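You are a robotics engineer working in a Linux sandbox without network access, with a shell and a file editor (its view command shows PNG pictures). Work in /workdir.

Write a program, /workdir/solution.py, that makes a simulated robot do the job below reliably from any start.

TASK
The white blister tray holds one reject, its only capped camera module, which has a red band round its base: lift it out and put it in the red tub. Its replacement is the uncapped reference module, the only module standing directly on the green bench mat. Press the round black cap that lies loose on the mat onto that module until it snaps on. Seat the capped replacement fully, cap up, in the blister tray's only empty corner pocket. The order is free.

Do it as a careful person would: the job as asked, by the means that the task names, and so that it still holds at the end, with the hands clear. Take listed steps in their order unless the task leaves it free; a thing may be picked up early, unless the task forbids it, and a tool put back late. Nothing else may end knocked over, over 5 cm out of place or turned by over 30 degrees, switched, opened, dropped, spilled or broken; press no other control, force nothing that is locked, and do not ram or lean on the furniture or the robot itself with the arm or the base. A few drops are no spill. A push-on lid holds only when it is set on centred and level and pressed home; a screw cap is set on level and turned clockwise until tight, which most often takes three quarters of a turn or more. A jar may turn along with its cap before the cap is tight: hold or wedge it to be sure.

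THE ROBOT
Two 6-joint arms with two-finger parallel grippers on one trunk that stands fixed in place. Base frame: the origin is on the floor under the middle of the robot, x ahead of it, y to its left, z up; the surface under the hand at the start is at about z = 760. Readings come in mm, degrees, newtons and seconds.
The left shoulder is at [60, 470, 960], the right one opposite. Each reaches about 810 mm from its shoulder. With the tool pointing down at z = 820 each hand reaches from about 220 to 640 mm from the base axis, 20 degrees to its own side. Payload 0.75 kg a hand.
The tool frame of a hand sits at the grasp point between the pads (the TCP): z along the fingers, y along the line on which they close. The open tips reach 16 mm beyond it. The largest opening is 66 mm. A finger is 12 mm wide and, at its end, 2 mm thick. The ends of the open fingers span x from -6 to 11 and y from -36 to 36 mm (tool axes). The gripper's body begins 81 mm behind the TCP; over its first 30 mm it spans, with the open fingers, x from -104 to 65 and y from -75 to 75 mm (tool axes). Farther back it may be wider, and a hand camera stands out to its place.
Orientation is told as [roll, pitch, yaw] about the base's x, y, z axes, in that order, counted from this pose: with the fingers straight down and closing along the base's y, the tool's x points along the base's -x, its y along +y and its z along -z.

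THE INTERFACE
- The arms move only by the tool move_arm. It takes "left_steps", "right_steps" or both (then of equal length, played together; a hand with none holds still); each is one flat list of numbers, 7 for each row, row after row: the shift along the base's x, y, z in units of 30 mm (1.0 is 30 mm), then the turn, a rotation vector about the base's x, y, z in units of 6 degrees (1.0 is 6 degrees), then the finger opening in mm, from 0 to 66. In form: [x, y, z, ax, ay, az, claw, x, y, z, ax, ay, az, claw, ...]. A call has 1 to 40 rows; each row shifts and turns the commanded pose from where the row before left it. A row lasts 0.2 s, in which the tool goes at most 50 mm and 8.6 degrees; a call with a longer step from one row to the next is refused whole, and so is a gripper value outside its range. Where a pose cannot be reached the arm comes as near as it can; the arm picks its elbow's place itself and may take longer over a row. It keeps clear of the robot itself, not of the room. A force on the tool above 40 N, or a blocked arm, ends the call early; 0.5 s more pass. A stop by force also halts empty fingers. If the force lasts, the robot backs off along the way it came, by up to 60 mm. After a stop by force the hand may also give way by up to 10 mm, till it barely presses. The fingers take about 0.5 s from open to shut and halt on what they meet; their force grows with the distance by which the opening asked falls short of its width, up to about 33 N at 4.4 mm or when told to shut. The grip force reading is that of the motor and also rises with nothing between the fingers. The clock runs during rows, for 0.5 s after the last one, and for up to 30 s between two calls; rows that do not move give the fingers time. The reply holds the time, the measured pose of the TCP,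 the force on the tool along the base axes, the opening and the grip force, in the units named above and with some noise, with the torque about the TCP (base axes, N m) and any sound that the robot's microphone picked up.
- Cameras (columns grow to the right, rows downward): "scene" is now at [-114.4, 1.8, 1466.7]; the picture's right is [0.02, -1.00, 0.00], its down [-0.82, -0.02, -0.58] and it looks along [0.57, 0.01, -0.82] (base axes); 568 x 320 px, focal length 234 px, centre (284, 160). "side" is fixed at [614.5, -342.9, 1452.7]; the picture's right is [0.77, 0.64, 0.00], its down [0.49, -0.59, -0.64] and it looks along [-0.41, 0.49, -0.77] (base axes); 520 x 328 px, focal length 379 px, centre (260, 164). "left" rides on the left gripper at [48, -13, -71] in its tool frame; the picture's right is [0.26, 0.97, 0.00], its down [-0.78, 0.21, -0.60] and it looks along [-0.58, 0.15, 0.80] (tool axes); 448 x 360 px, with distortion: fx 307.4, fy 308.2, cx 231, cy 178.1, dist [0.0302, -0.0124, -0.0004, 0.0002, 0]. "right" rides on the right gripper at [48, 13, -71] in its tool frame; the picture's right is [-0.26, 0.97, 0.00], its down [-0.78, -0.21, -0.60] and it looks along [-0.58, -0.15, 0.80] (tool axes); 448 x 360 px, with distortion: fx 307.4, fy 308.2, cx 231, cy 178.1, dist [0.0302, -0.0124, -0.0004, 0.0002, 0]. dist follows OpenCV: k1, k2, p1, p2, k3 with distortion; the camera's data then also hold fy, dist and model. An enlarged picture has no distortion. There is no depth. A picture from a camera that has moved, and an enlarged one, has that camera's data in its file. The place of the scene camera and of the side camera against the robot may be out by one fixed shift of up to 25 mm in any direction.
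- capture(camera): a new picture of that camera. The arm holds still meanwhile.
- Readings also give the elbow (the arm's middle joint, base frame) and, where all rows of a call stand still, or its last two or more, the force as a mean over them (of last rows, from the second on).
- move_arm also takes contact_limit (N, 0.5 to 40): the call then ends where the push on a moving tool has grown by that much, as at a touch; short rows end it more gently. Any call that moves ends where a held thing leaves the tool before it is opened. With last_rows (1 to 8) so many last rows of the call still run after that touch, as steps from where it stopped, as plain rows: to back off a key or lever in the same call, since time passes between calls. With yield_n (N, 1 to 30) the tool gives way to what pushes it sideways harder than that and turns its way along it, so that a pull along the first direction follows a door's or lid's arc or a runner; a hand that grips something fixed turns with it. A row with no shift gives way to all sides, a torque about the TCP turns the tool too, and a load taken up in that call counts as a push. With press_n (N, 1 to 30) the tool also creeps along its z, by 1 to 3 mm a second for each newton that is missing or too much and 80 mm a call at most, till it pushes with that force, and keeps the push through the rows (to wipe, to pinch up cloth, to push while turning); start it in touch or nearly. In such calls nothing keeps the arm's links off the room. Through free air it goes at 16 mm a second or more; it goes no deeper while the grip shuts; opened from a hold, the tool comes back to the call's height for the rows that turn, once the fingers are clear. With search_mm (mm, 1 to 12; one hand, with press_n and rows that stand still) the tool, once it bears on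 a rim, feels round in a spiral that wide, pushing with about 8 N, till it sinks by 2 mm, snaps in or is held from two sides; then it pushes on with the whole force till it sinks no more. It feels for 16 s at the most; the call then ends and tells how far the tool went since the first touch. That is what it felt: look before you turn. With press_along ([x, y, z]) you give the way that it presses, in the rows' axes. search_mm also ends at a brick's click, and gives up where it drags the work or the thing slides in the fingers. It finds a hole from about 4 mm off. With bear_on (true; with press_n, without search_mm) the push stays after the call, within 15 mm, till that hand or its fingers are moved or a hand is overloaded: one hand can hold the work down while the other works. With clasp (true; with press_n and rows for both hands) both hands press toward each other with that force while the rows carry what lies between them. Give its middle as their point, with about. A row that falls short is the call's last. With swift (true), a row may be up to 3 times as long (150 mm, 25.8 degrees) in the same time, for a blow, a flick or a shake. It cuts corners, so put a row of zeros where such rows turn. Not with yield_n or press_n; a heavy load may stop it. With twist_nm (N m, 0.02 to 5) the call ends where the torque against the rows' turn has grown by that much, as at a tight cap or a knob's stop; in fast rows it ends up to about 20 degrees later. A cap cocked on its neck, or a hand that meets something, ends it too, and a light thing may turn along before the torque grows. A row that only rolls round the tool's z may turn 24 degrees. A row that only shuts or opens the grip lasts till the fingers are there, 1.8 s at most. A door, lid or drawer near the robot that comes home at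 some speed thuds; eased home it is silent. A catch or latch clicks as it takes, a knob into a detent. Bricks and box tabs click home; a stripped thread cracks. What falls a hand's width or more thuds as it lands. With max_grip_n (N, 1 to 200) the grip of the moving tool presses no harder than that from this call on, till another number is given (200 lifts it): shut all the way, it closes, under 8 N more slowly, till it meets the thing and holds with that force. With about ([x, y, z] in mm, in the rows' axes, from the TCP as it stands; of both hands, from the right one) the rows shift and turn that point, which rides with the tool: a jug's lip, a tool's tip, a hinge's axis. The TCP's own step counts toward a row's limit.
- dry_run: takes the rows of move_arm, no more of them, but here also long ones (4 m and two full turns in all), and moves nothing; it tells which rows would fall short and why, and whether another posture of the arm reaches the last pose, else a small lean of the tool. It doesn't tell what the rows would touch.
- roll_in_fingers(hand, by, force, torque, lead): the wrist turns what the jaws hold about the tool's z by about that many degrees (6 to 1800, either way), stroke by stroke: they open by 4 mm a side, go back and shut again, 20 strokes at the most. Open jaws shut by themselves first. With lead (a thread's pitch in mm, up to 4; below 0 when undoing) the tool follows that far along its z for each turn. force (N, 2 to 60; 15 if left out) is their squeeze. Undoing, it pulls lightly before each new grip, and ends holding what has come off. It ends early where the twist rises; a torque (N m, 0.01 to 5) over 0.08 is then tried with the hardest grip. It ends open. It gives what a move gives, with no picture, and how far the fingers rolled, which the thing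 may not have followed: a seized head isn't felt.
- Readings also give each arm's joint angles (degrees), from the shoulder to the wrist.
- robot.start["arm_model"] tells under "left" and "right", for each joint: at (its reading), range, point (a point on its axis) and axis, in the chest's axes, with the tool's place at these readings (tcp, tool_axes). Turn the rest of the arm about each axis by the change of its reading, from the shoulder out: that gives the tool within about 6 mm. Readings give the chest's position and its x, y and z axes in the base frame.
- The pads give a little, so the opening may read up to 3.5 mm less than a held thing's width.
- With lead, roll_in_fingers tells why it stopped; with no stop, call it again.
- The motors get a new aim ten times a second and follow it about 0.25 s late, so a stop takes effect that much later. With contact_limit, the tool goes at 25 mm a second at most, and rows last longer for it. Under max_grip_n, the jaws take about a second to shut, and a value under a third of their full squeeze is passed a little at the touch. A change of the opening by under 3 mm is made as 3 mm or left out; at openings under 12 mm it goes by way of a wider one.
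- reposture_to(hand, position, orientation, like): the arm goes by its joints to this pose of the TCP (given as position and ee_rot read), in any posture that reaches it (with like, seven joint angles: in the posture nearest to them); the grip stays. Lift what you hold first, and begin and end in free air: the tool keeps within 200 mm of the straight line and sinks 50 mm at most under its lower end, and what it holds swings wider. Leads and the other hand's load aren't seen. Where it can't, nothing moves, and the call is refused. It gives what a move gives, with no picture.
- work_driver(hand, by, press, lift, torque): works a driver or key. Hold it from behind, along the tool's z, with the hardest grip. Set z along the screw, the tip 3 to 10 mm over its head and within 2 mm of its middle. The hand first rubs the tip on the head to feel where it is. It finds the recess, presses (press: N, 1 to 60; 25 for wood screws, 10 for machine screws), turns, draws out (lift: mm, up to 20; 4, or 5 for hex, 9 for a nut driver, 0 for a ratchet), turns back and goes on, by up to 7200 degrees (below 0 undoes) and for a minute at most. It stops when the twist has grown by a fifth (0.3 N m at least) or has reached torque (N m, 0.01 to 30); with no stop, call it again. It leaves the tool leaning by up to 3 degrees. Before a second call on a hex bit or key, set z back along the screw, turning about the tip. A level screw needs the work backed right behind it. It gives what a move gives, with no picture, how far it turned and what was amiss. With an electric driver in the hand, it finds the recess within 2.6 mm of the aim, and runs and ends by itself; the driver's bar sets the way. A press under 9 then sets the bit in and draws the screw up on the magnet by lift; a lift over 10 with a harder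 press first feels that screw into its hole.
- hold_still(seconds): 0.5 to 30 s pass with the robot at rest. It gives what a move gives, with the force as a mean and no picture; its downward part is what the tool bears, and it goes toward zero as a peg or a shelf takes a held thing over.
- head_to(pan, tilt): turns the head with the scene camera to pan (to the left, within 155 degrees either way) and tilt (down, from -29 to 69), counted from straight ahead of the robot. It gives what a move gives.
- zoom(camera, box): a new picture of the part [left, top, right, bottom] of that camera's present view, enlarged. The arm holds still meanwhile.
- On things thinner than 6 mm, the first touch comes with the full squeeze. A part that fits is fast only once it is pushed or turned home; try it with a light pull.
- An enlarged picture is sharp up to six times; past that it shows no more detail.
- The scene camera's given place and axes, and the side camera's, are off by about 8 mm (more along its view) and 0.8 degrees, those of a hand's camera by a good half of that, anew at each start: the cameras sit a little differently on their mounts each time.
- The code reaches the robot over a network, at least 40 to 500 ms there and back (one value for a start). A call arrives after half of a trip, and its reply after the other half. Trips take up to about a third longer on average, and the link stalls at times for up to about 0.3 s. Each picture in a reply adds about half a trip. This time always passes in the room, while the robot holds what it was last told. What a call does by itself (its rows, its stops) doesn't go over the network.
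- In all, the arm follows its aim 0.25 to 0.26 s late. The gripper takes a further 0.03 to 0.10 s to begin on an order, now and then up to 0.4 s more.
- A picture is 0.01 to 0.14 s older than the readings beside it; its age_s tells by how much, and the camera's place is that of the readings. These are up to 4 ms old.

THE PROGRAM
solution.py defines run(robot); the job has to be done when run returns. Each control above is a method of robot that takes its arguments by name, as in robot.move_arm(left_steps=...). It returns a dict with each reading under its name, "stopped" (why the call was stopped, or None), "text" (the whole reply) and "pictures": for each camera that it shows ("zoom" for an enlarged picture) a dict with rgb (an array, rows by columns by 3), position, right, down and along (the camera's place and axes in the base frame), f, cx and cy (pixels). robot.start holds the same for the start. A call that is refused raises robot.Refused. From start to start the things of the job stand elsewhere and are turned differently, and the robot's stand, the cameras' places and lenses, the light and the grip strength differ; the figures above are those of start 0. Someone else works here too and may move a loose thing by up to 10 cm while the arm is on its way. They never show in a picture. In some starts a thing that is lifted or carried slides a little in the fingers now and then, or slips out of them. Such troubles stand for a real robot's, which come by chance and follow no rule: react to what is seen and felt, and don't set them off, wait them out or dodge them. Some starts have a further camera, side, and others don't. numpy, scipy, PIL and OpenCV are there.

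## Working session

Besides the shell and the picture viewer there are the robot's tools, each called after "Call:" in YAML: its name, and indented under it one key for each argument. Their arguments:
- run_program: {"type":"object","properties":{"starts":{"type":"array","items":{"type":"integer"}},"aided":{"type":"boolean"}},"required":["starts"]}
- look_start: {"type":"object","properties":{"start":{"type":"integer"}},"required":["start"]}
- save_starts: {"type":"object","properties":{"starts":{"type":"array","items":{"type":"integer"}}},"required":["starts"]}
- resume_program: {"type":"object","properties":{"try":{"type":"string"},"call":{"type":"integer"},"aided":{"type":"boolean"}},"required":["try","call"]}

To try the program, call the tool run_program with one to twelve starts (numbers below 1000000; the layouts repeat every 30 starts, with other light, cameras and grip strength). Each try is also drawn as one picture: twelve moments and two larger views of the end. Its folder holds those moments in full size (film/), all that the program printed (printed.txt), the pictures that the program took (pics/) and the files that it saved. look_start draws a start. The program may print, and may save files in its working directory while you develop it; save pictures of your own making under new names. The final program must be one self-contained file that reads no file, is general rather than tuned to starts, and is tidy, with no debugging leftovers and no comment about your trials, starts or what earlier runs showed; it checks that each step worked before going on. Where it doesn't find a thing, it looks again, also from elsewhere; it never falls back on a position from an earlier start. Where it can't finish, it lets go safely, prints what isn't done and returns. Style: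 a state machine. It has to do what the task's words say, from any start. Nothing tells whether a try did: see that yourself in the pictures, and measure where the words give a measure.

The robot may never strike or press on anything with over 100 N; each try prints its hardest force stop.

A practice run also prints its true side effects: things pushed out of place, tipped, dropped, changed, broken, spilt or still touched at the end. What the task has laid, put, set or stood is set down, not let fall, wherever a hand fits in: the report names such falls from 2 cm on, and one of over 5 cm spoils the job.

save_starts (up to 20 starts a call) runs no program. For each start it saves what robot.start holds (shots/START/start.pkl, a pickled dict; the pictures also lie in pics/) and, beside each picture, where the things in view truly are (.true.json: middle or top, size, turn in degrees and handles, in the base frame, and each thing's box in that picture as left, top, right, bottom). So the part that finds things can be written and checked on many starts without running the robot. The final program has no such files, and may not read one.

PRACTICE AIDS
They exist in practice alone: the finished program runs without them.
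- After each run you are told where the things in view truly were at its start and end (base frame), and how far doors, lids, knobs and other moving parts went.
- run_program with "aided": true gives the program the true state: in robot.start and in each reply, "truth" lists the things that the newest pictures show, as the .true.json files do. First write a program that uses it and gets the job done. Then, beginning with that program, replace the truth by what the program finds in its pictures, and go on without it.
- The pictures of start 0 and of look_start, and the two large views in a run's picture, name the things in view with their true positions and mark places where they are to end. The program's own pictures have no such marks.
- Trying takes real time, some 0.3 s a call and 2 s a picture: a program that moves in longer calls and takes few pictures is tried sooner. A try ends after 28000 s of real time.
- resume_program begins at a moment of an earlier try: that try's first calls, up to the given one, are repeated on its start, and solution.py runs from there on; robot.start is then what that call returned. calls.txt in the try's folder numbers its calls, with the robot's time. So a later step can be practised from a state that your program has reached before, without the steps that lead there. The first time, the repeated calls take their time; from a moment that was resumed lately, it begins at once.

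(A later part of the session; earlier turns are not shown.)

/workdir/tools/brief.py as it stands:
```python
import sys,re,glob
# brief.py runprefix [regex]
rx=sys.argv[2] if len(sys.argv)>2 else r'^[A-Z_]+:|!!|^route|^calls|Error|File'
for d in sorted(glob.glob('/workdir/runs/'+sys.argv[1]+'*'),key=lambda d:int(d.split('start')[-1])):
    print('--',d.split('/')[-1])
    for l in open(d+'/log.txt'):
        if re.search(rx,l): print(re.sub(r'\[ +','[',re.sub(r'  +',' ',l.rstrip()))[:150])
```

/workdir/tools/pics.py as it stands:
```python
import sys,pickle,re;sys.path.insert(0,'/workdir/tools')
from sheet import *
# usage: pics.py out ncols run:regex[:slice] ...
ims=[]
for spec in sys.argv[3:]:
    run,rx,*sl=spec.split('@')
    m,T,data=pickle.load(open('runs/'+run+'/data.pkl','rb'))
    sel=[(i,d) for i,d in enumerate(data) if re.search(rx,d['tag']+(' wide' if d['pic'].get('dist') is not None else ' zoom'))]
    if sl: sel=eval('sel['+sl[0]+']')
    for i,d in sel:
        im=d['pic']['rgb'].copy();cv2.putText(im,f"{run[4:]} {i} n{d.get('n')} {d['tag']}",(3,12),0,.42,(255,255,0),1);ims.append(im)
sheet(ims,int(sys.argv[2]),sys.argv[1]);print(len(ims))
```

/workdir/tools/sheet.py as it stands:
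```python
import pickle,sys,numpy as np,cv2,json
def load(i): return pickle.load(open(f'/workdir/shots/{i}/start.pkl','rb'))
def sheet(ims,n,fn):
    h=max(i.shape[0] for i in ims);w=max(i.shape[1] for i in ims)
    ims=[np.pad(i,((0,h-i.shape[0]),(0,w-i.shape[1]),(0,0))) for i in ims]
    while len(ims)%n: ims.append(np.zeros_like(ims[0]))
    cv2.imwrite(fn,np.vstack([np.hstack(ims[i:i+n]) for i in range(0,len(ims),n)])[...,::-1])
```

Call:
run_program:
  starts: [0,12,13]
  aided: true

```text
start 0: the program ran to its end; ended at 227 s after 170 calls; force stops 0; side effects: none; picture: runs/023_start0/film.png
truly, at the start (base frame, mm): red-banded reject module middle [432.0, -153.0, 771.0], turned -90.0 degrees; reject tub middle [326.0, 44.0, 777.0], turned -179.0 degrees; reference module middle [406.0, 35.0, 770.0], turned -52.0 degrees; fourth end pocket top [432.0, -86.0, 761.0], turned 90.0 degrees; round cap middle [432.0, -153.0, 778.0], turned -90.0 degrees; camera module middle [432.0, -220.0, 771.0], turned 90.0 degrees; camera module middle [431.0, -254.0, 771.0], turned 89.0 degrees; camera module middle [466.0, -221.0, 771.0], turned 88.0 degrees; camera module middle [500.0, -120.0, 771.0], turned 90.0 degrees; camera module middle [500.0, -154.0, 771.0], turned 88.0 degrees; camera module middle [499.0, -86.0, 771.0], turned 91.0 degrees; camera module middle [499.0, -187.0, 771.0], turned 98.0 degrees; camera module middle [466.0, -254.0, 771.0], turned 85.0 degrees; camera module middle [500.0, -221.0, 771.0], turned 93.0 degrees; round cap middle [470.0, 130.0, 766.0], turned -90.0 degrees; camera module middle [533.0, -154.0, 771.0], turned 95.0 degrees
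truly, at the end (base frame, mm): red-banded reject module middle [343.0, -43.0, 774.0], turned -79.0 degrees; reject tub middle [336.0, -45.0, 777.0], turned 179.0 degrees; reference module middle [435.0, -82.0, 771.0], turned -74.0 degrees; fourth end pocket top [433.0, -84.0, 761.0], turned 90.0 degrees; camera module middle [432.0, -252.0, 771.0], turned 88.0 degrees; camera module middle [432.0, -218.0, 771.0], turned 90.0 degrees; camera module middle [466.0, -252.0, 771.0], turned 85.0 degrees; camera module middle [466.0, -219.0, 771.0], turned 87.0 degrees; camera module middle [500.0, -253.0, 771.0], turned 96.0 degrees; camera module middle [500.0, -219.0, 771.0], turned 93.0 degrees; camera module middle [534.0, -253.0, 771.0], turned 85.0 degrees; camera module middle [500.0, -185.0, 771.0], turned 98.0 degrees; camera module middle [534.0, -219.0, 771.0], turned 89.0 degrees; camera module middle [501.0, -152.0, 771.0], turned 88.0 degrees; round cap middle [343.0, -43.0, 781.0], turned -79.0 degrees; camera module middle [567.0, -253.0, 771.0], turned 90.0 degrees

start 12: the program ran to its end; ended at 223 s after 191 calls; force stops 0; side effects: none; picture: runs/023_start12/film.png
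truly, at the start (base frame, mm): red-banded reject module middle [382.0, -203.0, 771.0], turned -90.0 degrees; reject tub middle [307.0, 25.0, 777.0], turned -52.0 degrees; reference module middle [498.0, 50.0, 770.0], turned 11.0 degrees; fourth end pocket top [382.0, -136.0, 761.0], turned 90.0 degrees; round cap middle [420.0, 80.0, 766.0], turned -90.0 degrees; camera module middle [416.0, -271.0, 771.0], turned 88.0 degrees; camera module middle [416.0, -304.0, 771.0], turned 85.0 degrees; camera module middle [450.0, -271.0, 771.0], turned 93.0 degrees; camera module middle [382.0, -270.0, 771.0], turned 90.0 degrees; camera module middle [450.0, -305.0, 771.0], turned 97.0 degrees; camera module middle [381.0, -305.0, 771.0], turned 89.0 degrees; round cap middle [382.0, -203.0, 778.0], turned -90.0 degrees; camera module middle [449.0, -237.0, 771.0], turned 98.0 degrees; camera module middle [484.0, -271.0, 771.0], turned 90.0 degrees; camera module middle [483.0, -304.0, 771.0], turned 86.0 degrees; camera module middle [483.0, -237.0, 771.0], turned 98.0 degrees
truly, at the end (base frame, mm): red-banded reject module middle [372.0, -20.0, 774.0], turned -75.0 degrees; reject tub middle [373.0, -24.0, 777.0], turned -58.0 degrees; reference module middle [385.0, -133.0, 771.0], turned -21.0 degrees; fourth end pocket top [384.0, -134.0, 761.0], turned 90.0 degrees; camera module middle [382.0, -303.0, 771.0], turned 88.0 degrees; camera module middle [382.0, -269.0, 771.0], turned 90.0 degrees; camera module middle [416.0, -303.0, 771.0], turned 85.0 degrees; camera module middle [417.0, -269.0, 771.0], turned 87.0 degrees; camera module middle [450.0, -303.0, 771.0], turned 96.0 degrees; camera module middle [451.0, -269.0, 771.0], turned 93.0 degrees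; camera module middle [450.0, -236.0, 771.0], turned 98.0 degrees; camera module middle [484.0, -303.0, 771.0], turned 85.0 degrees; camera module middle [484.0, -270.0, 771.0], turned 89.0 degrees; camera module middle [451.0, -202.0, 771.0], turned 88.0 degrees; round cap middle [385.0, -133.0, 778.0], turned -118.0 degrees; camera module middle [484.0, -236.0, 771.0], turned 97.0 degrees

start 13: the program ran to its end; ended at 263 s after 243 calls; force stops 0; side effects: none; picture: runs/023_start13/film.png
truly, at the start (base frame, mm): red-banded reject module middle [382.0, -3.0, 771.0], turned -90.0 degrees; reject tub middle [307.0, 215.0, 777.0], turned -131.0 degrees; reference module middle [474.0, 231.0, 770.0], turned 85.0 degrees; fourth end pocket top [382.0, 64.0, 761.0], turned 90.0 degrees; round cap middle [382.0, -3.0, 778.0], turned -90.0 degrees; camera module middle [382.0, -70.0, 771.0], turned 90.0 degrees; camera module middle [381.0, -104.0, 771.0], turned 89.0 degrees; camera module middle [416.0, -71.0, 771.0], turned 88.0 degrees; camera module middle [416.0, -104.0, 771.0], turned 85.0 degrees; camera module middle [450.0, -71.0, 771.0], turned 93.0 degrees; camera module middle [449.0, -37.0, 771.0], turned 98.0 degrees; camera module middle [450.0, -105.0, 771.0], turned 97.0 degrees; camera module middle [450.0, -4.0, 771.0], turned 88.0 degrees; camera module middle [450.0, 30.0, 771.0], turned 90.0 degrees; camera module middle [484.0, -71.0, 771.0], turned 90.0 degrees; camera module middle [483.0, -37.0, 771.0], turned 98.0 degrees
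truly, at the end (base frame, mm): red-banded reject module middle [311.0, 212.0, 774.0], turned -83.0 degrees; reject tub middle [307.0, 215.0, 777.0], turned -131.0 degrees; reference module middle [385.0, 62.0, 771.0], turned 57.0 degrees; fourth end pocket top [383.0, 63.0, 761.0], turned 90.0 degrees; round cap middle [311.0, 212.0, 781.0], turned -87.0 degrees; camera module middle [383.0, -106.0, 771.0], turned 89.0 degrees; camera module middle [417.0, -105.0, 771.0], turned 85.0 degrees; round cap middle [385.0, 62.0, 778.0], turned -112.0 degrees; camera module middle [383.0, -71.0, 771.0], turned 90.0 degrees; camera module middle [451.0, -106.0, 771.0], turned 97.0 degrees; camera module middle [417.0, -72.0, 771.0], turned 88.0 degrees; round cap middle [592.0, -466.0, 770.0], turned -90.0 degrees; camera module middle [485.0, -105.0, 771.0], turned 86.0 degrees; cap tub middle [600.0, -485.0, 785.0], turned -90.0 degrees; camera module middle [450.0, 63.0, 771.0], turned 91.0 degrees; round cap middle [594.0, -500.0, 770.0], turned -90.0 degrees
```

```bash
cd /workdir && python3 tools/brief.py 023 '^[A-Z_]+:|!!|^route|^calls|Error|File|greys|seated|darkened|band|^survey|tub|done|^== (SEAT|PRE|DISC|REC|LET)' | cut -c1-130
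```

```text
-- 023_start0
 tub [326.85 25.39 760.00] 0.97 [0.12, 0.76, 0.57]
survey [548.45 -191.00 771.00] [326.85 25.39 760.00] loose cap[468 109] uncapped module[407 16]
 greys [0.13, 0.13, 0.55]
 seated? (0, 3) 0.81 [-1.33 0.17 23.05]
route left 2.2 PRESS_CAP [(545, 0, 28), (572, -15, 28)]
 band 0.0 grip [6.54 -0.26 17.50] 0 23.5
== PRESS_CAP t=37
 !! 48 heard: snap
 tub [323.64 24.12 760.00] 0.99 [0.27, 0.72, 0.55]
 darkened [0.00 0.00 0.00 0.00]
survey [548.09 -190.97 771.00] [323.64 24.12 760.00] capped module[404 18]
route right 1.7 SEAT [(596, 15, 24), (520, 0, 24)]
 band 0.83 grip [6.87 0.35 17.43] 0 23.5
== SEAT t=103
 tub [335.73 -63.07 760.00] 0.92 [0.01, 0.89, 0.56]
 darkened [0.33 0.00 0.00 0.00]
survey [548.96 -189.83 771.00] [335.73 -63.07 760.00] None[425 -102]
 seated? (0, 5) 0.81 [-0.33 1.50 23.05]
route right 1.4 DISCARD [(477, 0, 16), (492, 0, 16)]
== DISCARD t=198
 tub [338.63 -40.81 753.62] 0.4 [0.97, 0.69, 0.81]
 tub [335.99 -62.95 760.00] 0.88 [0.01, 0.93, 0.61]
 darkened [0.32 0.01 0.00 0.00]
survey [549.03 -189.71 771.00] [335.99 -62.95 760.00] None[351 -62] None[425 -102]
 seated? (0, 5) 0.78 [-0.40 1.40 23.05]
The job is done.
calls 170 pics 85 cpu 15
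-- 023_start12
 tub [325.41 12.54 759.99] 0.95 [0.16, 0.53, 0.5]
survey [516.91 -232.52 771.00] None uncapped module[512 37] loose cap[435 67]
 greys [0.14, 0.14, 0.65]
 seated? (0, 3) 0.83 [-1.07 0.18 23.05]
route left 0.4 PRESS_CAP [(550, -15, 24), (626, 0, 24)]
 band 0.0 grip [4.78 -0.74 16.22] 8 25.3
== PRESS_CAP t=29
 !! 48 heard: snap
 tub [392.03 -36.54 759.99] 0.93 [0.02, 0.57, 0.45]
 darkened [0.00 0.00 0.00 0.00]
survey [516.81 -232.60 771.00] None capped module[513 37]
route left 0.6 SET_ASIDE [(626, 0, 30), (490, -30, 30)]
 tub [391.90 -36.59 759.99] 0.93 [0.06, 0.59, 0.58]
 darkened [0.00 0.00 0.00 0.00]
survey [516.78 -232.52 771.00] None capped module[340 68]
route right 1.1 SEAT [(607, -30, 20), (467, 0, 20)]
 band 0.69 grip [5.28 0.10 16.32] 1 25.3
== SEAT t=138
 tub [391.95 -36.58 759.99] 0.93 [0.03, 0.57, 0.55]
 darkened [0.39 0.00 0.00 0.00]
survey [518.02 -231.59 771.00] None None[394 -143]
 seated? (0, 5) 0.81 [-0.33 1.10 23.05]
SURVEY: the tub is not in sight
 tub [394.15 -33.77 759.99] 0.93 [0.04, 0.54, 0.44]
 darkened [0.39 0.00 0.00 0.00]
survey [520.17 -229.01 771.00] None None[396 -141]
SURVEY: the tub is not in sight
 tub [389.31 -24.44 760.01] 0.93 [0.03, 0.56, 0.69]
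 darkened [0.39 0.00 0.00 0.00]
survey [515.45 -233.61 771.00] [389.31 -24.44 760.01] None[391 -145]
route right 0.6 DISCARD [(422, 0, 12), (554, 0, 12)]
== DISCARD t=199
 tub [366.52 -15.58 767.86] 0.3 [1.0, 0.99, 0.89]
 tub [389.57 -24.34 760.01] 0.93 [0.13, 0.58, 0.68]
 darkened [0.39 0.05 0.01 0.00]
survey [515.45 -233.61 771.00] [389.57 -24.34 760.01] None[396 -34] None[391 -145]
 seated? (0, 5) 0.83 [-0.26 1.25 23.05]
The job is done.
calls 191 pics 87 cpu 22
-- 023_start13
 tub [287.55 227.67 759.99] 0.94 [0.0, 0.96, 0.17]
survey [479.91 -6.80 771.00] [287.55 227.67 759.99] uncapped module[452 244] loose cap[398 294]
 greys [0.14, 0.14, 0.47]
 seated? (0, 3) 0.8 [0.18 -0.33 23.05]
route left 0.1 PRESS_CAP [(381, 0, 16), (452, 0, 16)]
 band 0.0 grip [3.65 -0.65 16.37] 6 25.5
== PRESS_CAP t=28
PRESS_CAP: the module is no longer where it was
== RECOVER t=62
 tub [287.68 227.89 759.99] 0.94 [0.0, 0.93, 0.17]
 darkened [0.00 0.00 0.00 0.00]
survey [479.91 -6.79 771.00] [287.68 227.89 759.99] uncapped module[453 244] loose cap[430 172]
route left 0.0 PRESS_CAP [(475, 0, 20), (453, 0, 20)]
 band 0.0 grip [6.37 -0.36 16.59] 3 25.2
== PRESS_CAP t=107
 !! 142 heard: snap
 tub [287.42 227.61 759.99] 0.94 [0.0, 0.92, 0.17]
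 darkened [0.00 0.00 0.00 0.00]
survey [479.90 -6.80 771.00] [287.42 227.61 759.99] capped module[452 245]
route left 0.0 SEAT [(452, 0, 20), (496, 0, 20)]
 band 0.81 grip [6.27 -0.10 17.63] 0 25.2
== SEAT t=176
 tub [287.59 227.81 759.99] 0.94 [0.0, 0.93, 0.18]
 darkened [0.33 0.00 0.00 0.00]
survey [481.08 -7.77 771.00] [287.59 227.81 759.99] None[355 73]
 seated? (0, 5) 0.8 [2.03 -1.68 23.05]
route left 1.4 DISCARD [(553, 0, 12), (332, 0, 12)]
== DISCARD t=236
 tub [305.44 215.02 752.27] 0.37 [1.0, 1.0, 0.61]
 tub [287.88 227.63 759.99] 0.93 [0.0, 1.0, 0.17]
 darkened [0.32 0.01 0.00 0.00]
survey [481.17 -7.80 771.00] [287.88 227.63 759.99] None[298 228] None[355 75]
 seated? (0, 5) 0.78 [2.03 -1.68 23.05]
The job is done.
calls 243 pics 112 cpu 20
```

```bash
cd /workdir && sed -n '/== PRESS_CAP t=28/,/== SURVEY/p' runs/023_start13/log.txt | cut -c1-140 | head -60; grep -h "^  take" runs/023_start12/log.txt | head -8; python3 tools/pics.py tmp/a.png 4 '023_start13@PRESS_CAP.*zoom@0:12'
```

```text
== PRESS_CAP t=28
  cand uncapped module [ 465.33  233.57  765.92] [ 470.76  230.71  757.32] [-0.00 -0.03  1.00] 0.9
  press [ -6.50 -11.06  41.65] [ 0.01  0.09 -0.00] (3, 0.91) T[-12  -5  38] 0 5
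  press [-19.26 -10.68  57.95] [ 0.00 -0.00 -0.00] (3, 0.92) T[-24   2  55] 0 0
  press [-14.48  -4.62  48.58] [ 0.01  0.00 -0.00] (3, 0.9) T[-16   5  45] 0 0
    adv left [ 6.03  0.23 -8.55] [ 1.12  0.02 -0.25] 465
  press [-7.69 -4.20 39.82] [ 0.01  0.00 -0.00] (3, 0.9) T[-10   1  36] 0 1
    adv left [ 3.28  1.57 -8.81] [ 0.40 -0.93  0.21] 470
  press [-4.26 -3.66 31.24] [ 0.01  0.00 -0.00] (3, 0.89) T[-6  0 27] 0 1
    adv left [ 2.78  2.31 -6.73] [-0.83 -0.49  0.13] 473
  press [-2.27 -1.78 24.89] [ 0.01  0.00 -0.00] (3, 0.84) T[-3  0 21] 0 1
    adv left [ 4.34  2.03 -7.60] [ 0.59  0.22  0.90] 476
  press [  3.75   0.72  11.58] [-0.17 -0.02 -0.01] (16, 0.53) T[-1  0 12] 8 10
  press [ 5.19 -0.69 42.53] [-0.17 -0.01 -0.01] (3, 0.89) T[ 2 -1 39] 0 10
  press [-15.60  -9.40  59.50] [-0.00  0.00  0.00] (3, 0.89) T[-20   1  56] 0 1
  press [-14.16  -5.49  50.28] [ 0.00 -0.00 -0.00] (3, 0.87) T[-17   3  47] 0 0
    adv left [  5.74   1.05 -10.25] [-0.32 -0.42 -0.45] 468
  press [-9.25 -4.88 39.54] [ 0.01 -0.00 -0.00] (3, 0.87) T[-12   1  36] 0 0
    adv left [ 4.87  2.22 -8.51] [ 0.21  0.96  0.11] 473
  press [-4.40 -1.99 31.35] [ 0.01 -0.00 -0.00] (3, 0.86) T[-6  1 27] 0 0
    adv left [ 2.92  0.63 -6.84] [-0.18  0.03  0.44] 476
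  press [-1.78 -1.22 24.83] [ 0.01 -0.00 -0.00] (3, 0.85) T[-3  0 21] 0 0
    adv left [ 3.10  1.12 -7.54] [ 0.38  0.07  0.64] 479
  press [  1.88   0.10  14.85] [-0.16 -0.02 -0.01] (16, 0.6) T[-1  1 13] 6 9
  press [ 2.51 -1.08 42.44] [-0.16 -0.02 -0.01] (3, 0.84) T[ 0 -1 39] 0 10
PRESS_CAP: the module is no longer where it was
== RECOVER t=62
    adv left [  8.49   1.42 -12.21] [-0.04  0.14 -0.79] 491
    snk left [ 0.00  0.00 -3.50] [-0.69 -0.42 -0.90] 491
  lower 4.4 [-6.60  5.40  3.10]
    snk left [ 0.00  0.00 -3.50] [ 0.42 -0.05  1.40] 490
  lower 2.1 [-11.10   9.20   4.10]
    snk left [ 0.00  0.00 -3.50] [ 1.54 -0.18  1.60] 491
  lower 1.9 [-10.00   7.50   5.60]
    snk left [ 0.00  0.00 -3.50] [ 2.83 -0.19  1.60] 492
  lower 1.9 [-3.00  1.50  5.40]
    snk left [ 0.00  0.00 -3.50] [ 0.59  0.21  2.80] 495
  lower 0.7 [-6.50  4.50  6.60]
== SURVEY t=82
  take [-0.24 13.65 43.99] [-0.02  0.00  1.00] (3, 0.96)
  take [  2.74   7.02  32.35] [-0.02  0.00  1.00] (3, 0.97)
  take [  1.13   5.98  20.96] [-0.02  0.00  1.00] (3, 0.97)
  take [  1.66   3.50  10.66] [-0.02  0.00  1.00] (3, 0.97)
  take [-0.26  0.14  0.81] [-0.02  0.00  1.00] (3, 0.99)
  take [  2.21   9.09  46.28] [-0.02 -0.00  1.00] (3, 1.0)
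  take [  5.01   5.55  31.64] [-0.02 -0.00  1.00] (3, 1.0)
  take [  2.23   2.62  22.93] [-0.02 -0.00  1.00] (3, 1.0)
12
```

View /workdir/tmp/a.png

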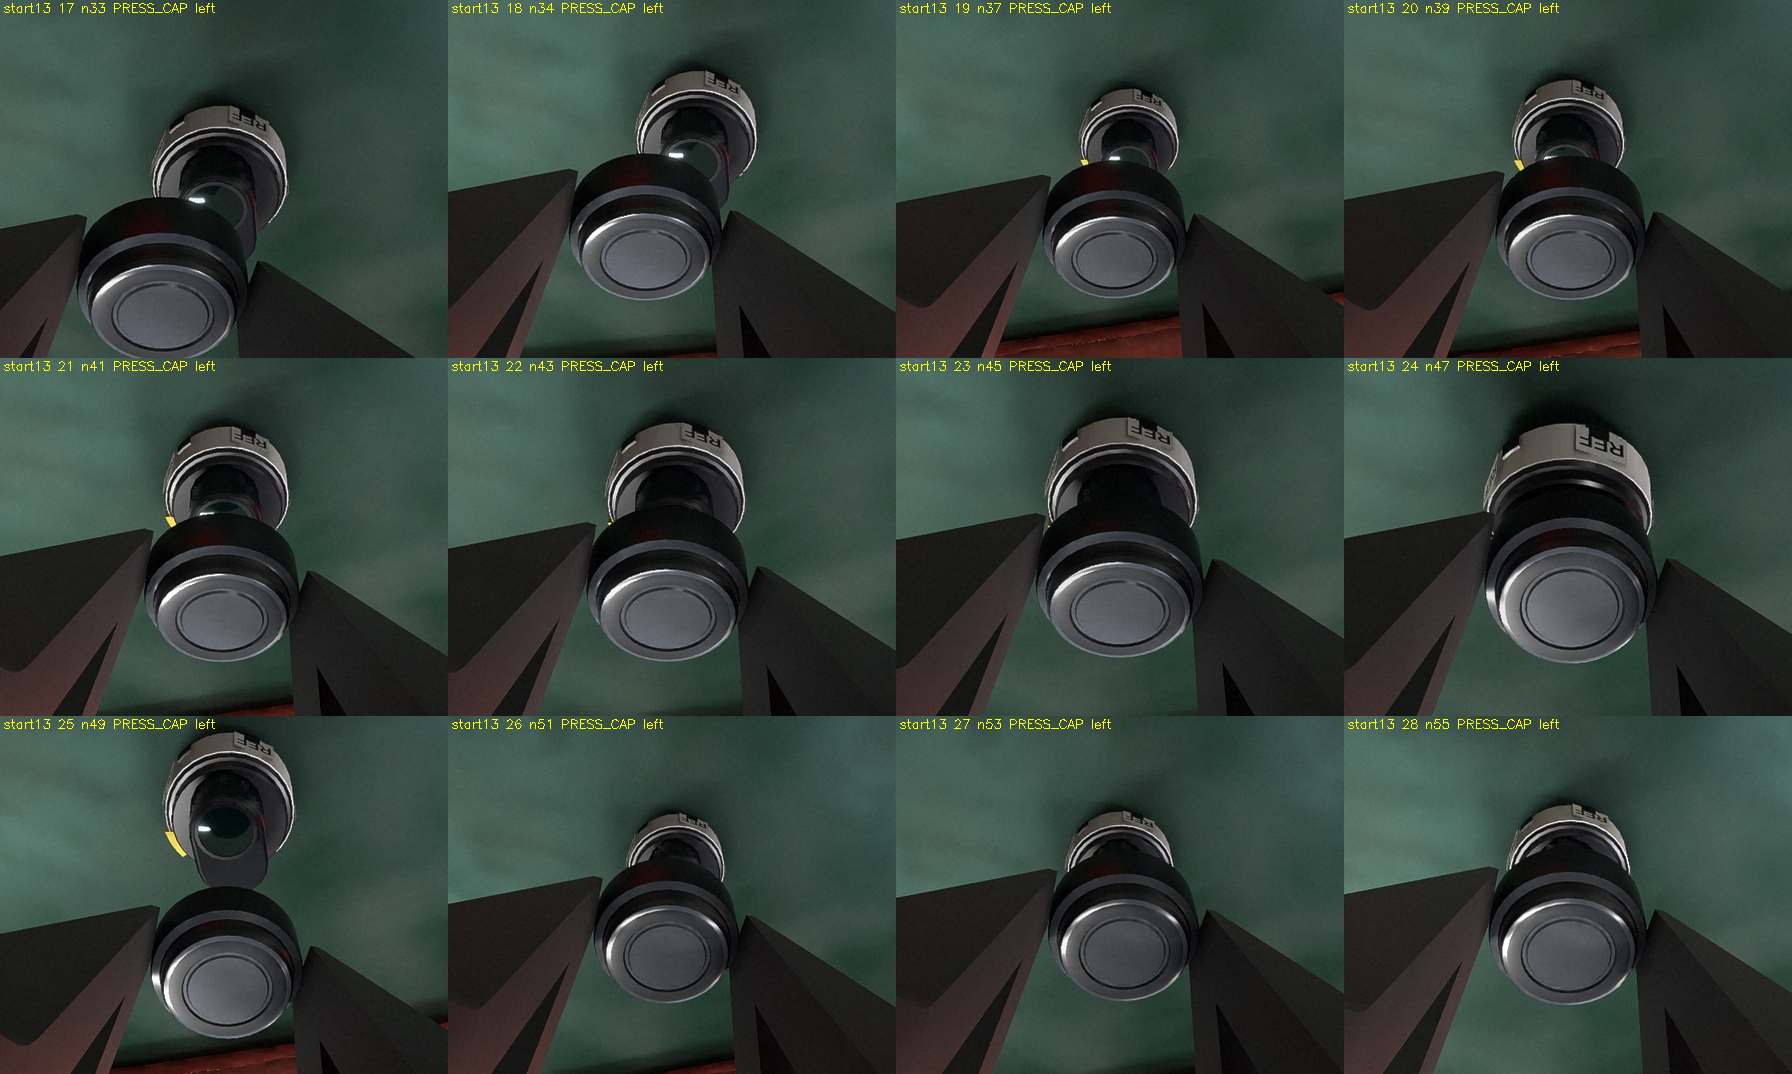

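```bash
cd /workdir; ls; wc -l src/*; cat src/10_core.py src/20_arm.py
```

```text
pics
runs
shots
solution.py
src
start0
tmp
tools
  177 src/10_core.py
  169 src/20_arm.py
  160 src/30_fit.py
  218 src/40_models.py
  166 src/50_find.py
  124 src/60_survey.py
  340 src/70_hand.py
  128 src/80_plan.py
  279 src/90_job.py
 1761 total
import contextlib
import copy
import enum
import itertools
import math
from dataclasses import dataclass

import cv2
import numpy as np
from scipy import ndimage
from scipy.spatial.transform import Rotation

# ---------------------------------------------------------------------------
# Geometry (mm, degrees, base frame)
# ---------------------------------------------------------------------------

UP = np.array([0.0, 0.0, 1.0])
BENCH_Z = 760.0
TOOL_DOWN = np.diag([-1.0, 1.0, -1.0])


def unit(v):
    return v / np.linalg.norm(v, axis=-1, keepdims=True)


def turn(rotvec):
    """Rotation matrix of a rotation vector in radians."""
    return cv2.Rodrigues(np.asarray(rotvec, float))[0]


def turn_between(first, second):
    """Rotation vector, in radians, that takes one orientation to another."""
    return Rotation.from_matrix(second @ first.T).as_rotvec()


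def swing(a, b):
    """The least rotation that takes the direction a to the direction b."""
    axis = np.cross(a, b)
    size = np.linalg.norm(axis)
    return np.eye(3) if size < 1e-9 else turn(axis / size * math.atan2(size, a @ b))


def angle_between(a, b):
    return math.degrees(math.atan2(np.linalg.norm(np.cross(a, b)), a @ b))


def tool_pose(yaw, tilt):
    """Tool axes with a level closing line and the fingers leaning toward yaw."""
    return Rotation.from_euler("ZY", [yaw, -tilt], degrees=True).as_matrix() @ TOOL_DOWN


def yawed(yaw):
    return turn(UP * math.radians(yaw))


def wrapped(angle):
    return (angle + 180) % 360 - 180


def at_height(point, z):
    return np.array([point[0], point[1], z], float)


def flat_distance(a, b):
    return math.hypot(a[0] - b[0], a[1] - b[1])


class Pose:
    """Place and axes of a thing; its third axis points up."""

    def __init__(self, origin, axes=None):
        self.origin = np.array(origin, float)
        self.axes = np.eye(3) if axes is None else axes

    @property
    def up(self):
        return self.axes[:, 2]

    @property
    def yaw(self):
        return math.degrees(math.atan2(self.axes[1, 0], self.axes[0, 0]))

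    def to_world(self, points):
        return np.asarray(points, float) @ self.axes.T + self.origin

    def to_local(self, points):
        return (np.asarray(points, float) - self.origin) @ self.axes

    def carry(self, local):
        """The pose in the world of one that is given in this frame."""
        return Pose(self.to_world(local.origin), self.axes @ local.axes)

    def relative(self, pose):
        return Pose(self.to_local(pose.origin), self.axes.T @ pose.axes)

    def moved(self, shift):
        return Pose(self.origin + shift, self.axes)


class View:
    """A picture with its camera, free of lens distortion."""

    def __init__(self, picture):
        self.position = np.array(picture["position"], float)
        u, _, v = np.linalg.svd(np.array([picture[k] for k in ("right", "down", "along")], float))
        self.axes = u @ v
        self.f, self.cx, self.cy = picture["f"], picture["cx"], picture["cy"]
        rgb = np.ascontiguousarray(picture["rgb"], np.uint8)
        self.height, self.width = rgb.shape[:2]
        if picture.get("dist") is not None:
            lens = np.array([[self.f, 0, self.cx], [0, picture.get("fy", self.f), self.cy], [0, 0, 1]])
            ideal = np.array([[self.f, 0, self.cx], [0, self.f, self.cy], [0, 0, 1]])
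            grid = cv2.initUndistortRectifyMap(lens, np.array(picture["dist"], float), None, ideal,
                                               (self.width, self.height), cv2.CV_32FC1)
            rgb = cv2.remap(rgb, *grid, cv2.INTER_CUBIC, borderMode=cv2.BORDER_REPLICATE)
        self.rgb = rgb
        self.slopes = {}
        self.hidden = np.zeros(rgb.shape[:2], np.uint8)

    @property
    def pose(self):
        return Pose(self.position, self.axes.T)

    def placed(self, pose):
        """The same camera somewhere else, to work out where things will show."""
        camera = copy.copy(self)
        camera.position, camera.axes = pose.origin, pose.axes.T
        return camera

    def without(self, solids):
        """The same picture with all hidden that convex solids, given by their corners, cover."""
        view = copy.copy(self)
        view.hidden = self.hidden.copy()
        for corners in solids:
            pixels = np.clip(self.project(corners), -5000, 5000).astype(np.int32)
            cv2.fillConvexPoly(view.hidden, cv2.convexHull(pixels), 255)
        return view

    def blurred_slopes(self, sigma):
        """Slopes of brightness and greenness to the right and downward, scaled to the blur."""
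        if sigma not in self.slopes:
            image = shades(self, sigma)
            self.slopes[sigma] = np.dstack([cv2.Sobel(image, -1, *way) for way in ((1, 0), (0, 1))]) * (sigma / 8)
        return self.slopes[sigma]

    def depth(self, points):
        return (np.asarray(points, float) - self.position) @ self.axes[2]

    def project(self, points):
        local = (np.asarray(points, float) - self.position) @ self.axes.T
        return local[..., :2] / np.maximum(local[..., 2:], 1.0) * self.f + (self.cx, self.cy)

    def rays(self, pixels):
        xy = (np.asarray(pixels, float) - (self.cx, self.cy)) / self.f
        return np.concatenate([xy, np.ones_like(xy[..., :1])], -1) @ self.axes

    def on_plane(self, pixels, z):
        rays = self.rays(pixels)
        return self.position + rays * ((z - self.position[2]) / rays[..., 2:])

    def inside(self, pixels, margin=0):
        u, v = pixels[..., 0], pixels[..., 1]
        return (u >= margin) & (u <= self.width - 1 - margin) & (v >= margin) & (v <= self.height - 1 - margin)

    def clear(self, pixels, margin=0):
        """Which pixels are within the picture and not marked as hidden."""
        return self.inside(pixels, margin) & (sample(self.hidden, pixels) == 0)

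    def box_round(self, point, radius):
        """Zoom box that holds a ball round the point."""
        u, v = self.project(point)
        half_h = min(max(radius * self.f / max(self.depth(point), 1.0), self.height / 12), self.height / 2)
        half_w = half_h * self.width / self.height
        u, v = np.clip(u, half_w, self.width - half_w), np.clip(v, half_h, self.height - half_h)
        return [max(0, int(u - half_w)), max(0, int(v - half_h)),
                min(self.width, int(u + half_w)), min(self.height, int(v + half_h))]


# ---------------------------------------------------------------------------
# Arms
# ---------------------------------------------------------------------------

JOINTS = [0, 1, 3, 4, 5, 6]                                  # the six that move
DEAD_BAND = np.array([0.17, 1.05, 0.36, 0.06, 0.06, 0.06])  # degrees by which friction makes a joint trail
STIFFNESS = np.array([2.4, 2.4, 2.4, 0.8, 0.8, 0.4])        # N m for each degree


class Kinematics:
    def __init__(self, model, chest):
        self.home = np.array(model["at"])[JOINTS]
        self.low, self.high = np.array(model["range"])[JOINTS].T
        self.points = np.array(model["point"])[JOINTS] + chest
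        self.axes = unit(np.array(model["axis"])[JOINTS])
        self.tcp = np.array(model["tcp"]) + chest
        u, _, v = np.linalg.svd(np.array(model["tool_axes"]).T)
        self.tool = u @ v
        self.shoulder = self.points[1]

    def forward(self, q):
        """Pose of the tool and its Jacobian at the joint angles q."""
        rot, shift, axes, points = np.eye(3), np.zeros(3), [], []
        for axis, point, angle in zip(self.axes, self.points, np.radians(q - self.home)):
            axes.append(rot @ axis)
            points.append(rot @ point + shift)
            step = turn(axis * angle)
            shift = shift + rot @ (point - step @ point)
            rot = rot @ step
        tcp, axes = rot @ self.tcp + shift, np.array(axes)
        return Pose(tcp, rot @ self.tool), np.vstack([np.cross(axes, tcp - np.array(points)).T, axes.T])

    def inverse(self, goal, seed):
        """Joint angles near the seed for a pose, or None if it is out of reach."""
        q = np.array(seed, float)
        weight = np.array([1, 1, 1, 200, 200, 200.0])
        for _ in range(40):
            pose, jacobian = self.forward(q)
            miss = np.r_[goal.origin - pose.origin, turn_between(pose.axes, goal.axes)] * weight
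            if np.abs(miss).max() < 0.005:
                return q
            jacobian = jacobian * weight[:, None]
            step = np.degrees(np.linalg.solve(jacobian.T @ jacobian + 4 * np.eye(6), jacobian.T @ miss))
            q += step * min(1.0, 20 / np.abs(step).max())
        return None


class Setback(Exception):
    """A step went wrong; the job is looked over again."""


class OutOfSight(Setback):
    """A thing is not seen where it should be."""


class Arm:
    """One arm, moved so that its joints' friction is made up for."""

    def __init__(self, robot, side):
        self.robot, self.side = robot, side
        self.kin = Kinematics(robot.start["arm_model"][side], np.array(robot.start["chest position"]))
        self.opening = 66.0
        self.read(robot.start)
        self.command = self.q.copy()
        self.lens = View(robot.start["pictures"][side])
        self.mount = self.lens.pose.relative(self.tool)     # the tool as it is read, from the camera
        self.fingers = self.mount                           # the tool as it is seen

    def read(self, reply):
        self.reply = reply
        turned = Rotation.from_euler("xyz", reply[self.side + "_ee_rot"], degrees=True).as_matrix()
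        self.tool = Pose(reply[self.side + "_position"], turned @ TOOL_DOWN)
        self.width = reply[self.side + "_width"]
        self.force = np.array(reply.get(self.side + "_mean force", reply[self.side + "_force"]), float)
        angles = np.array(reply[self.side + "_joint angles"])[JOINTS]
        solved = self.kin.inverse(self.tool, angles)
        self.q = angles if solved is None else solved

    def solve(self, pose, seed):
        q = self.kin.inverse(pose, seed)
        if q is None:
            raise Setback(f"the {self.side} arm cannot reach {np.round(pose.origin)}")
        return q

    def play(self, commands, **options):
        """Sends joint commands as rows of move_arm."""
        pose, rows = self.kin.forward(self.command)[0], []
        for q in commands:
            following = self.kin.forward(q)[0]
            shift, spin = following.origin - pose.origin, np.degrees(turn_between(pose.axes, following.axes))
            parts = int(max(np.linalg.norm(shift) / 48, np.linalg.norm(spin) / 8.2)) + 1
            rows += [[*(shift / parts / 30), *(spin / parts / 6), self.opening]] * parts
            pose = following
        self.command = commands[-1]
        for first in range(0, len(rows), 40):
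            steps = [float(x) for row in rows[first:first + 40] for x in row]
            self.read(self.robot.move_arm(**{self.side + "_steps": steps}, **options))
            if self.reply["stopped"]:
                self.command = self.q.copy()
                raise Setback(f"the {self.side} arm was stopped: {self.reply['stopped']}")

    def travel(self, poses, pace):
        """Leads the joints along straight lines through the poses, at so many mm a row."""
        pose, q, commands = self.tool, self.q, []
        anchor, lead = q, np.clip(self.command - q, -DEAD_BAND, DEAD_BAND)
        for goal in poses:
            shift, spin = goal.origin - pose.origin, turn_between(pose.axes, goal.axes)
            count = int(max(np.linalg.norm(shift) / pace, np.degrees(np.linalg.norm(spin)) / 4.5)) + 1
            shares = np.arange(1, count + 1) / count
            if count > 2:
                shares = np.r_[0.4 / count, shares[:-1], 1 - 0.3 / count, 1.0]
            for share in shares:
                q = self.solve(Pose(pose.origin + shift * share, turn(spin * share) @ pose.axes), q)
                moving = np.abs(q - anchor) > 0.08
                lead, anchor = np.where(moving, np.sign(q - anchor) * DEAD_BAND, lead), np.where(moving, q, anchor)
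                commands.append(q + lead)
            pose = goal
        self.play(commands + commands[-1:])
        self.command = self.q + lead

    def go(self, *poses, within=4.0, pace=22.0):
        """Moves through the poses, and corrects until the last is reached within so many mm."""
        goal = poses[-1]
        self.travel(poses, pace)
        for _ in range(4):
            miss = np.linalg.norm(goal.origin - self.tool.origin)
            skew = math.degrees(np.linalg.norm(turn_between(self.tool.axes, goal.axes)))
            if miss < within and skew < 0.3 + within / 3:
                break
            if miss > 40:
                raise Setback(f"the {self.side} arm fell short of {np.round(goal.origin)}")
            self.travel([goal], pace)

    def advance(self, point, pace=5.0):
        """Goes on to a point without turning. It is exact while every joint keeps its way."""
        pose, shift = self.kin.forward(self.command)[0], point - self.tool.origin
        count = max(1, int(np.linalg.norm(shift) / pace))
        commands = [self.solve(pose.moved(shift * (k + 1) / count), self.command) for k in range(count)]
        self.play(commands + commands[-1:])
        F = yawed(self.bearing(point)).T; print("    adv", self.side, F @ shift, F @ (self.tool.origin - point), round(self.reach(point)))  #dbg

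    def sink(self, shift):
        """Goes on straight down by a few mm. The base joint and the elbow, which hardly have to
        move for that, are left without lead, or they would creep on."""
        lead = (self.command - self.q) * (0, 1, 0.15, 1, 1, 1)
        steps = [self.solve(self.tool.moved(shift * share), self.q) + lead for share in (0.0, 0.5, 1.0)]
        point = self.tool.origin + shift  #dbg
        self.play(steps + steps[-1:])
        F = yawed(self.bearing(point)).T; print("    snk", self.side, F @ shift, F @ (self.tool.origin - point), round(self.reach(point)))  #dbg

    def lean(self, rest, force):
        """The command that makes the tool push with a force, from a command that pushes with none."""
        jacobian = self.kin.forward(self.q)[1]
        return rest + (jacobian[:3].T @ force) / 1000 / STIFFNESS

    def set_opening(self, opening, **options):
        self.opening = float(opening)
        self.play([self.command] * 3, **options)

    def camera_at(self, tool):
        return self.lens.placed(tool.carry(self.mount.relative(Pose((0, 0, 0)))))

    def look(self, point=None, radius=None):
        """A picture from the hand's camera, enlarged round a point if one is given."""
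        if point is None:
            return View(self.robot.capture(camera=self.side)["pictures"][self.side])
        box = self.camera_at(self.tool).box_round(point, radius)
        return View(self.robot.zoom(camera=self.side, box=box)["pictures"]["zoom"])
```

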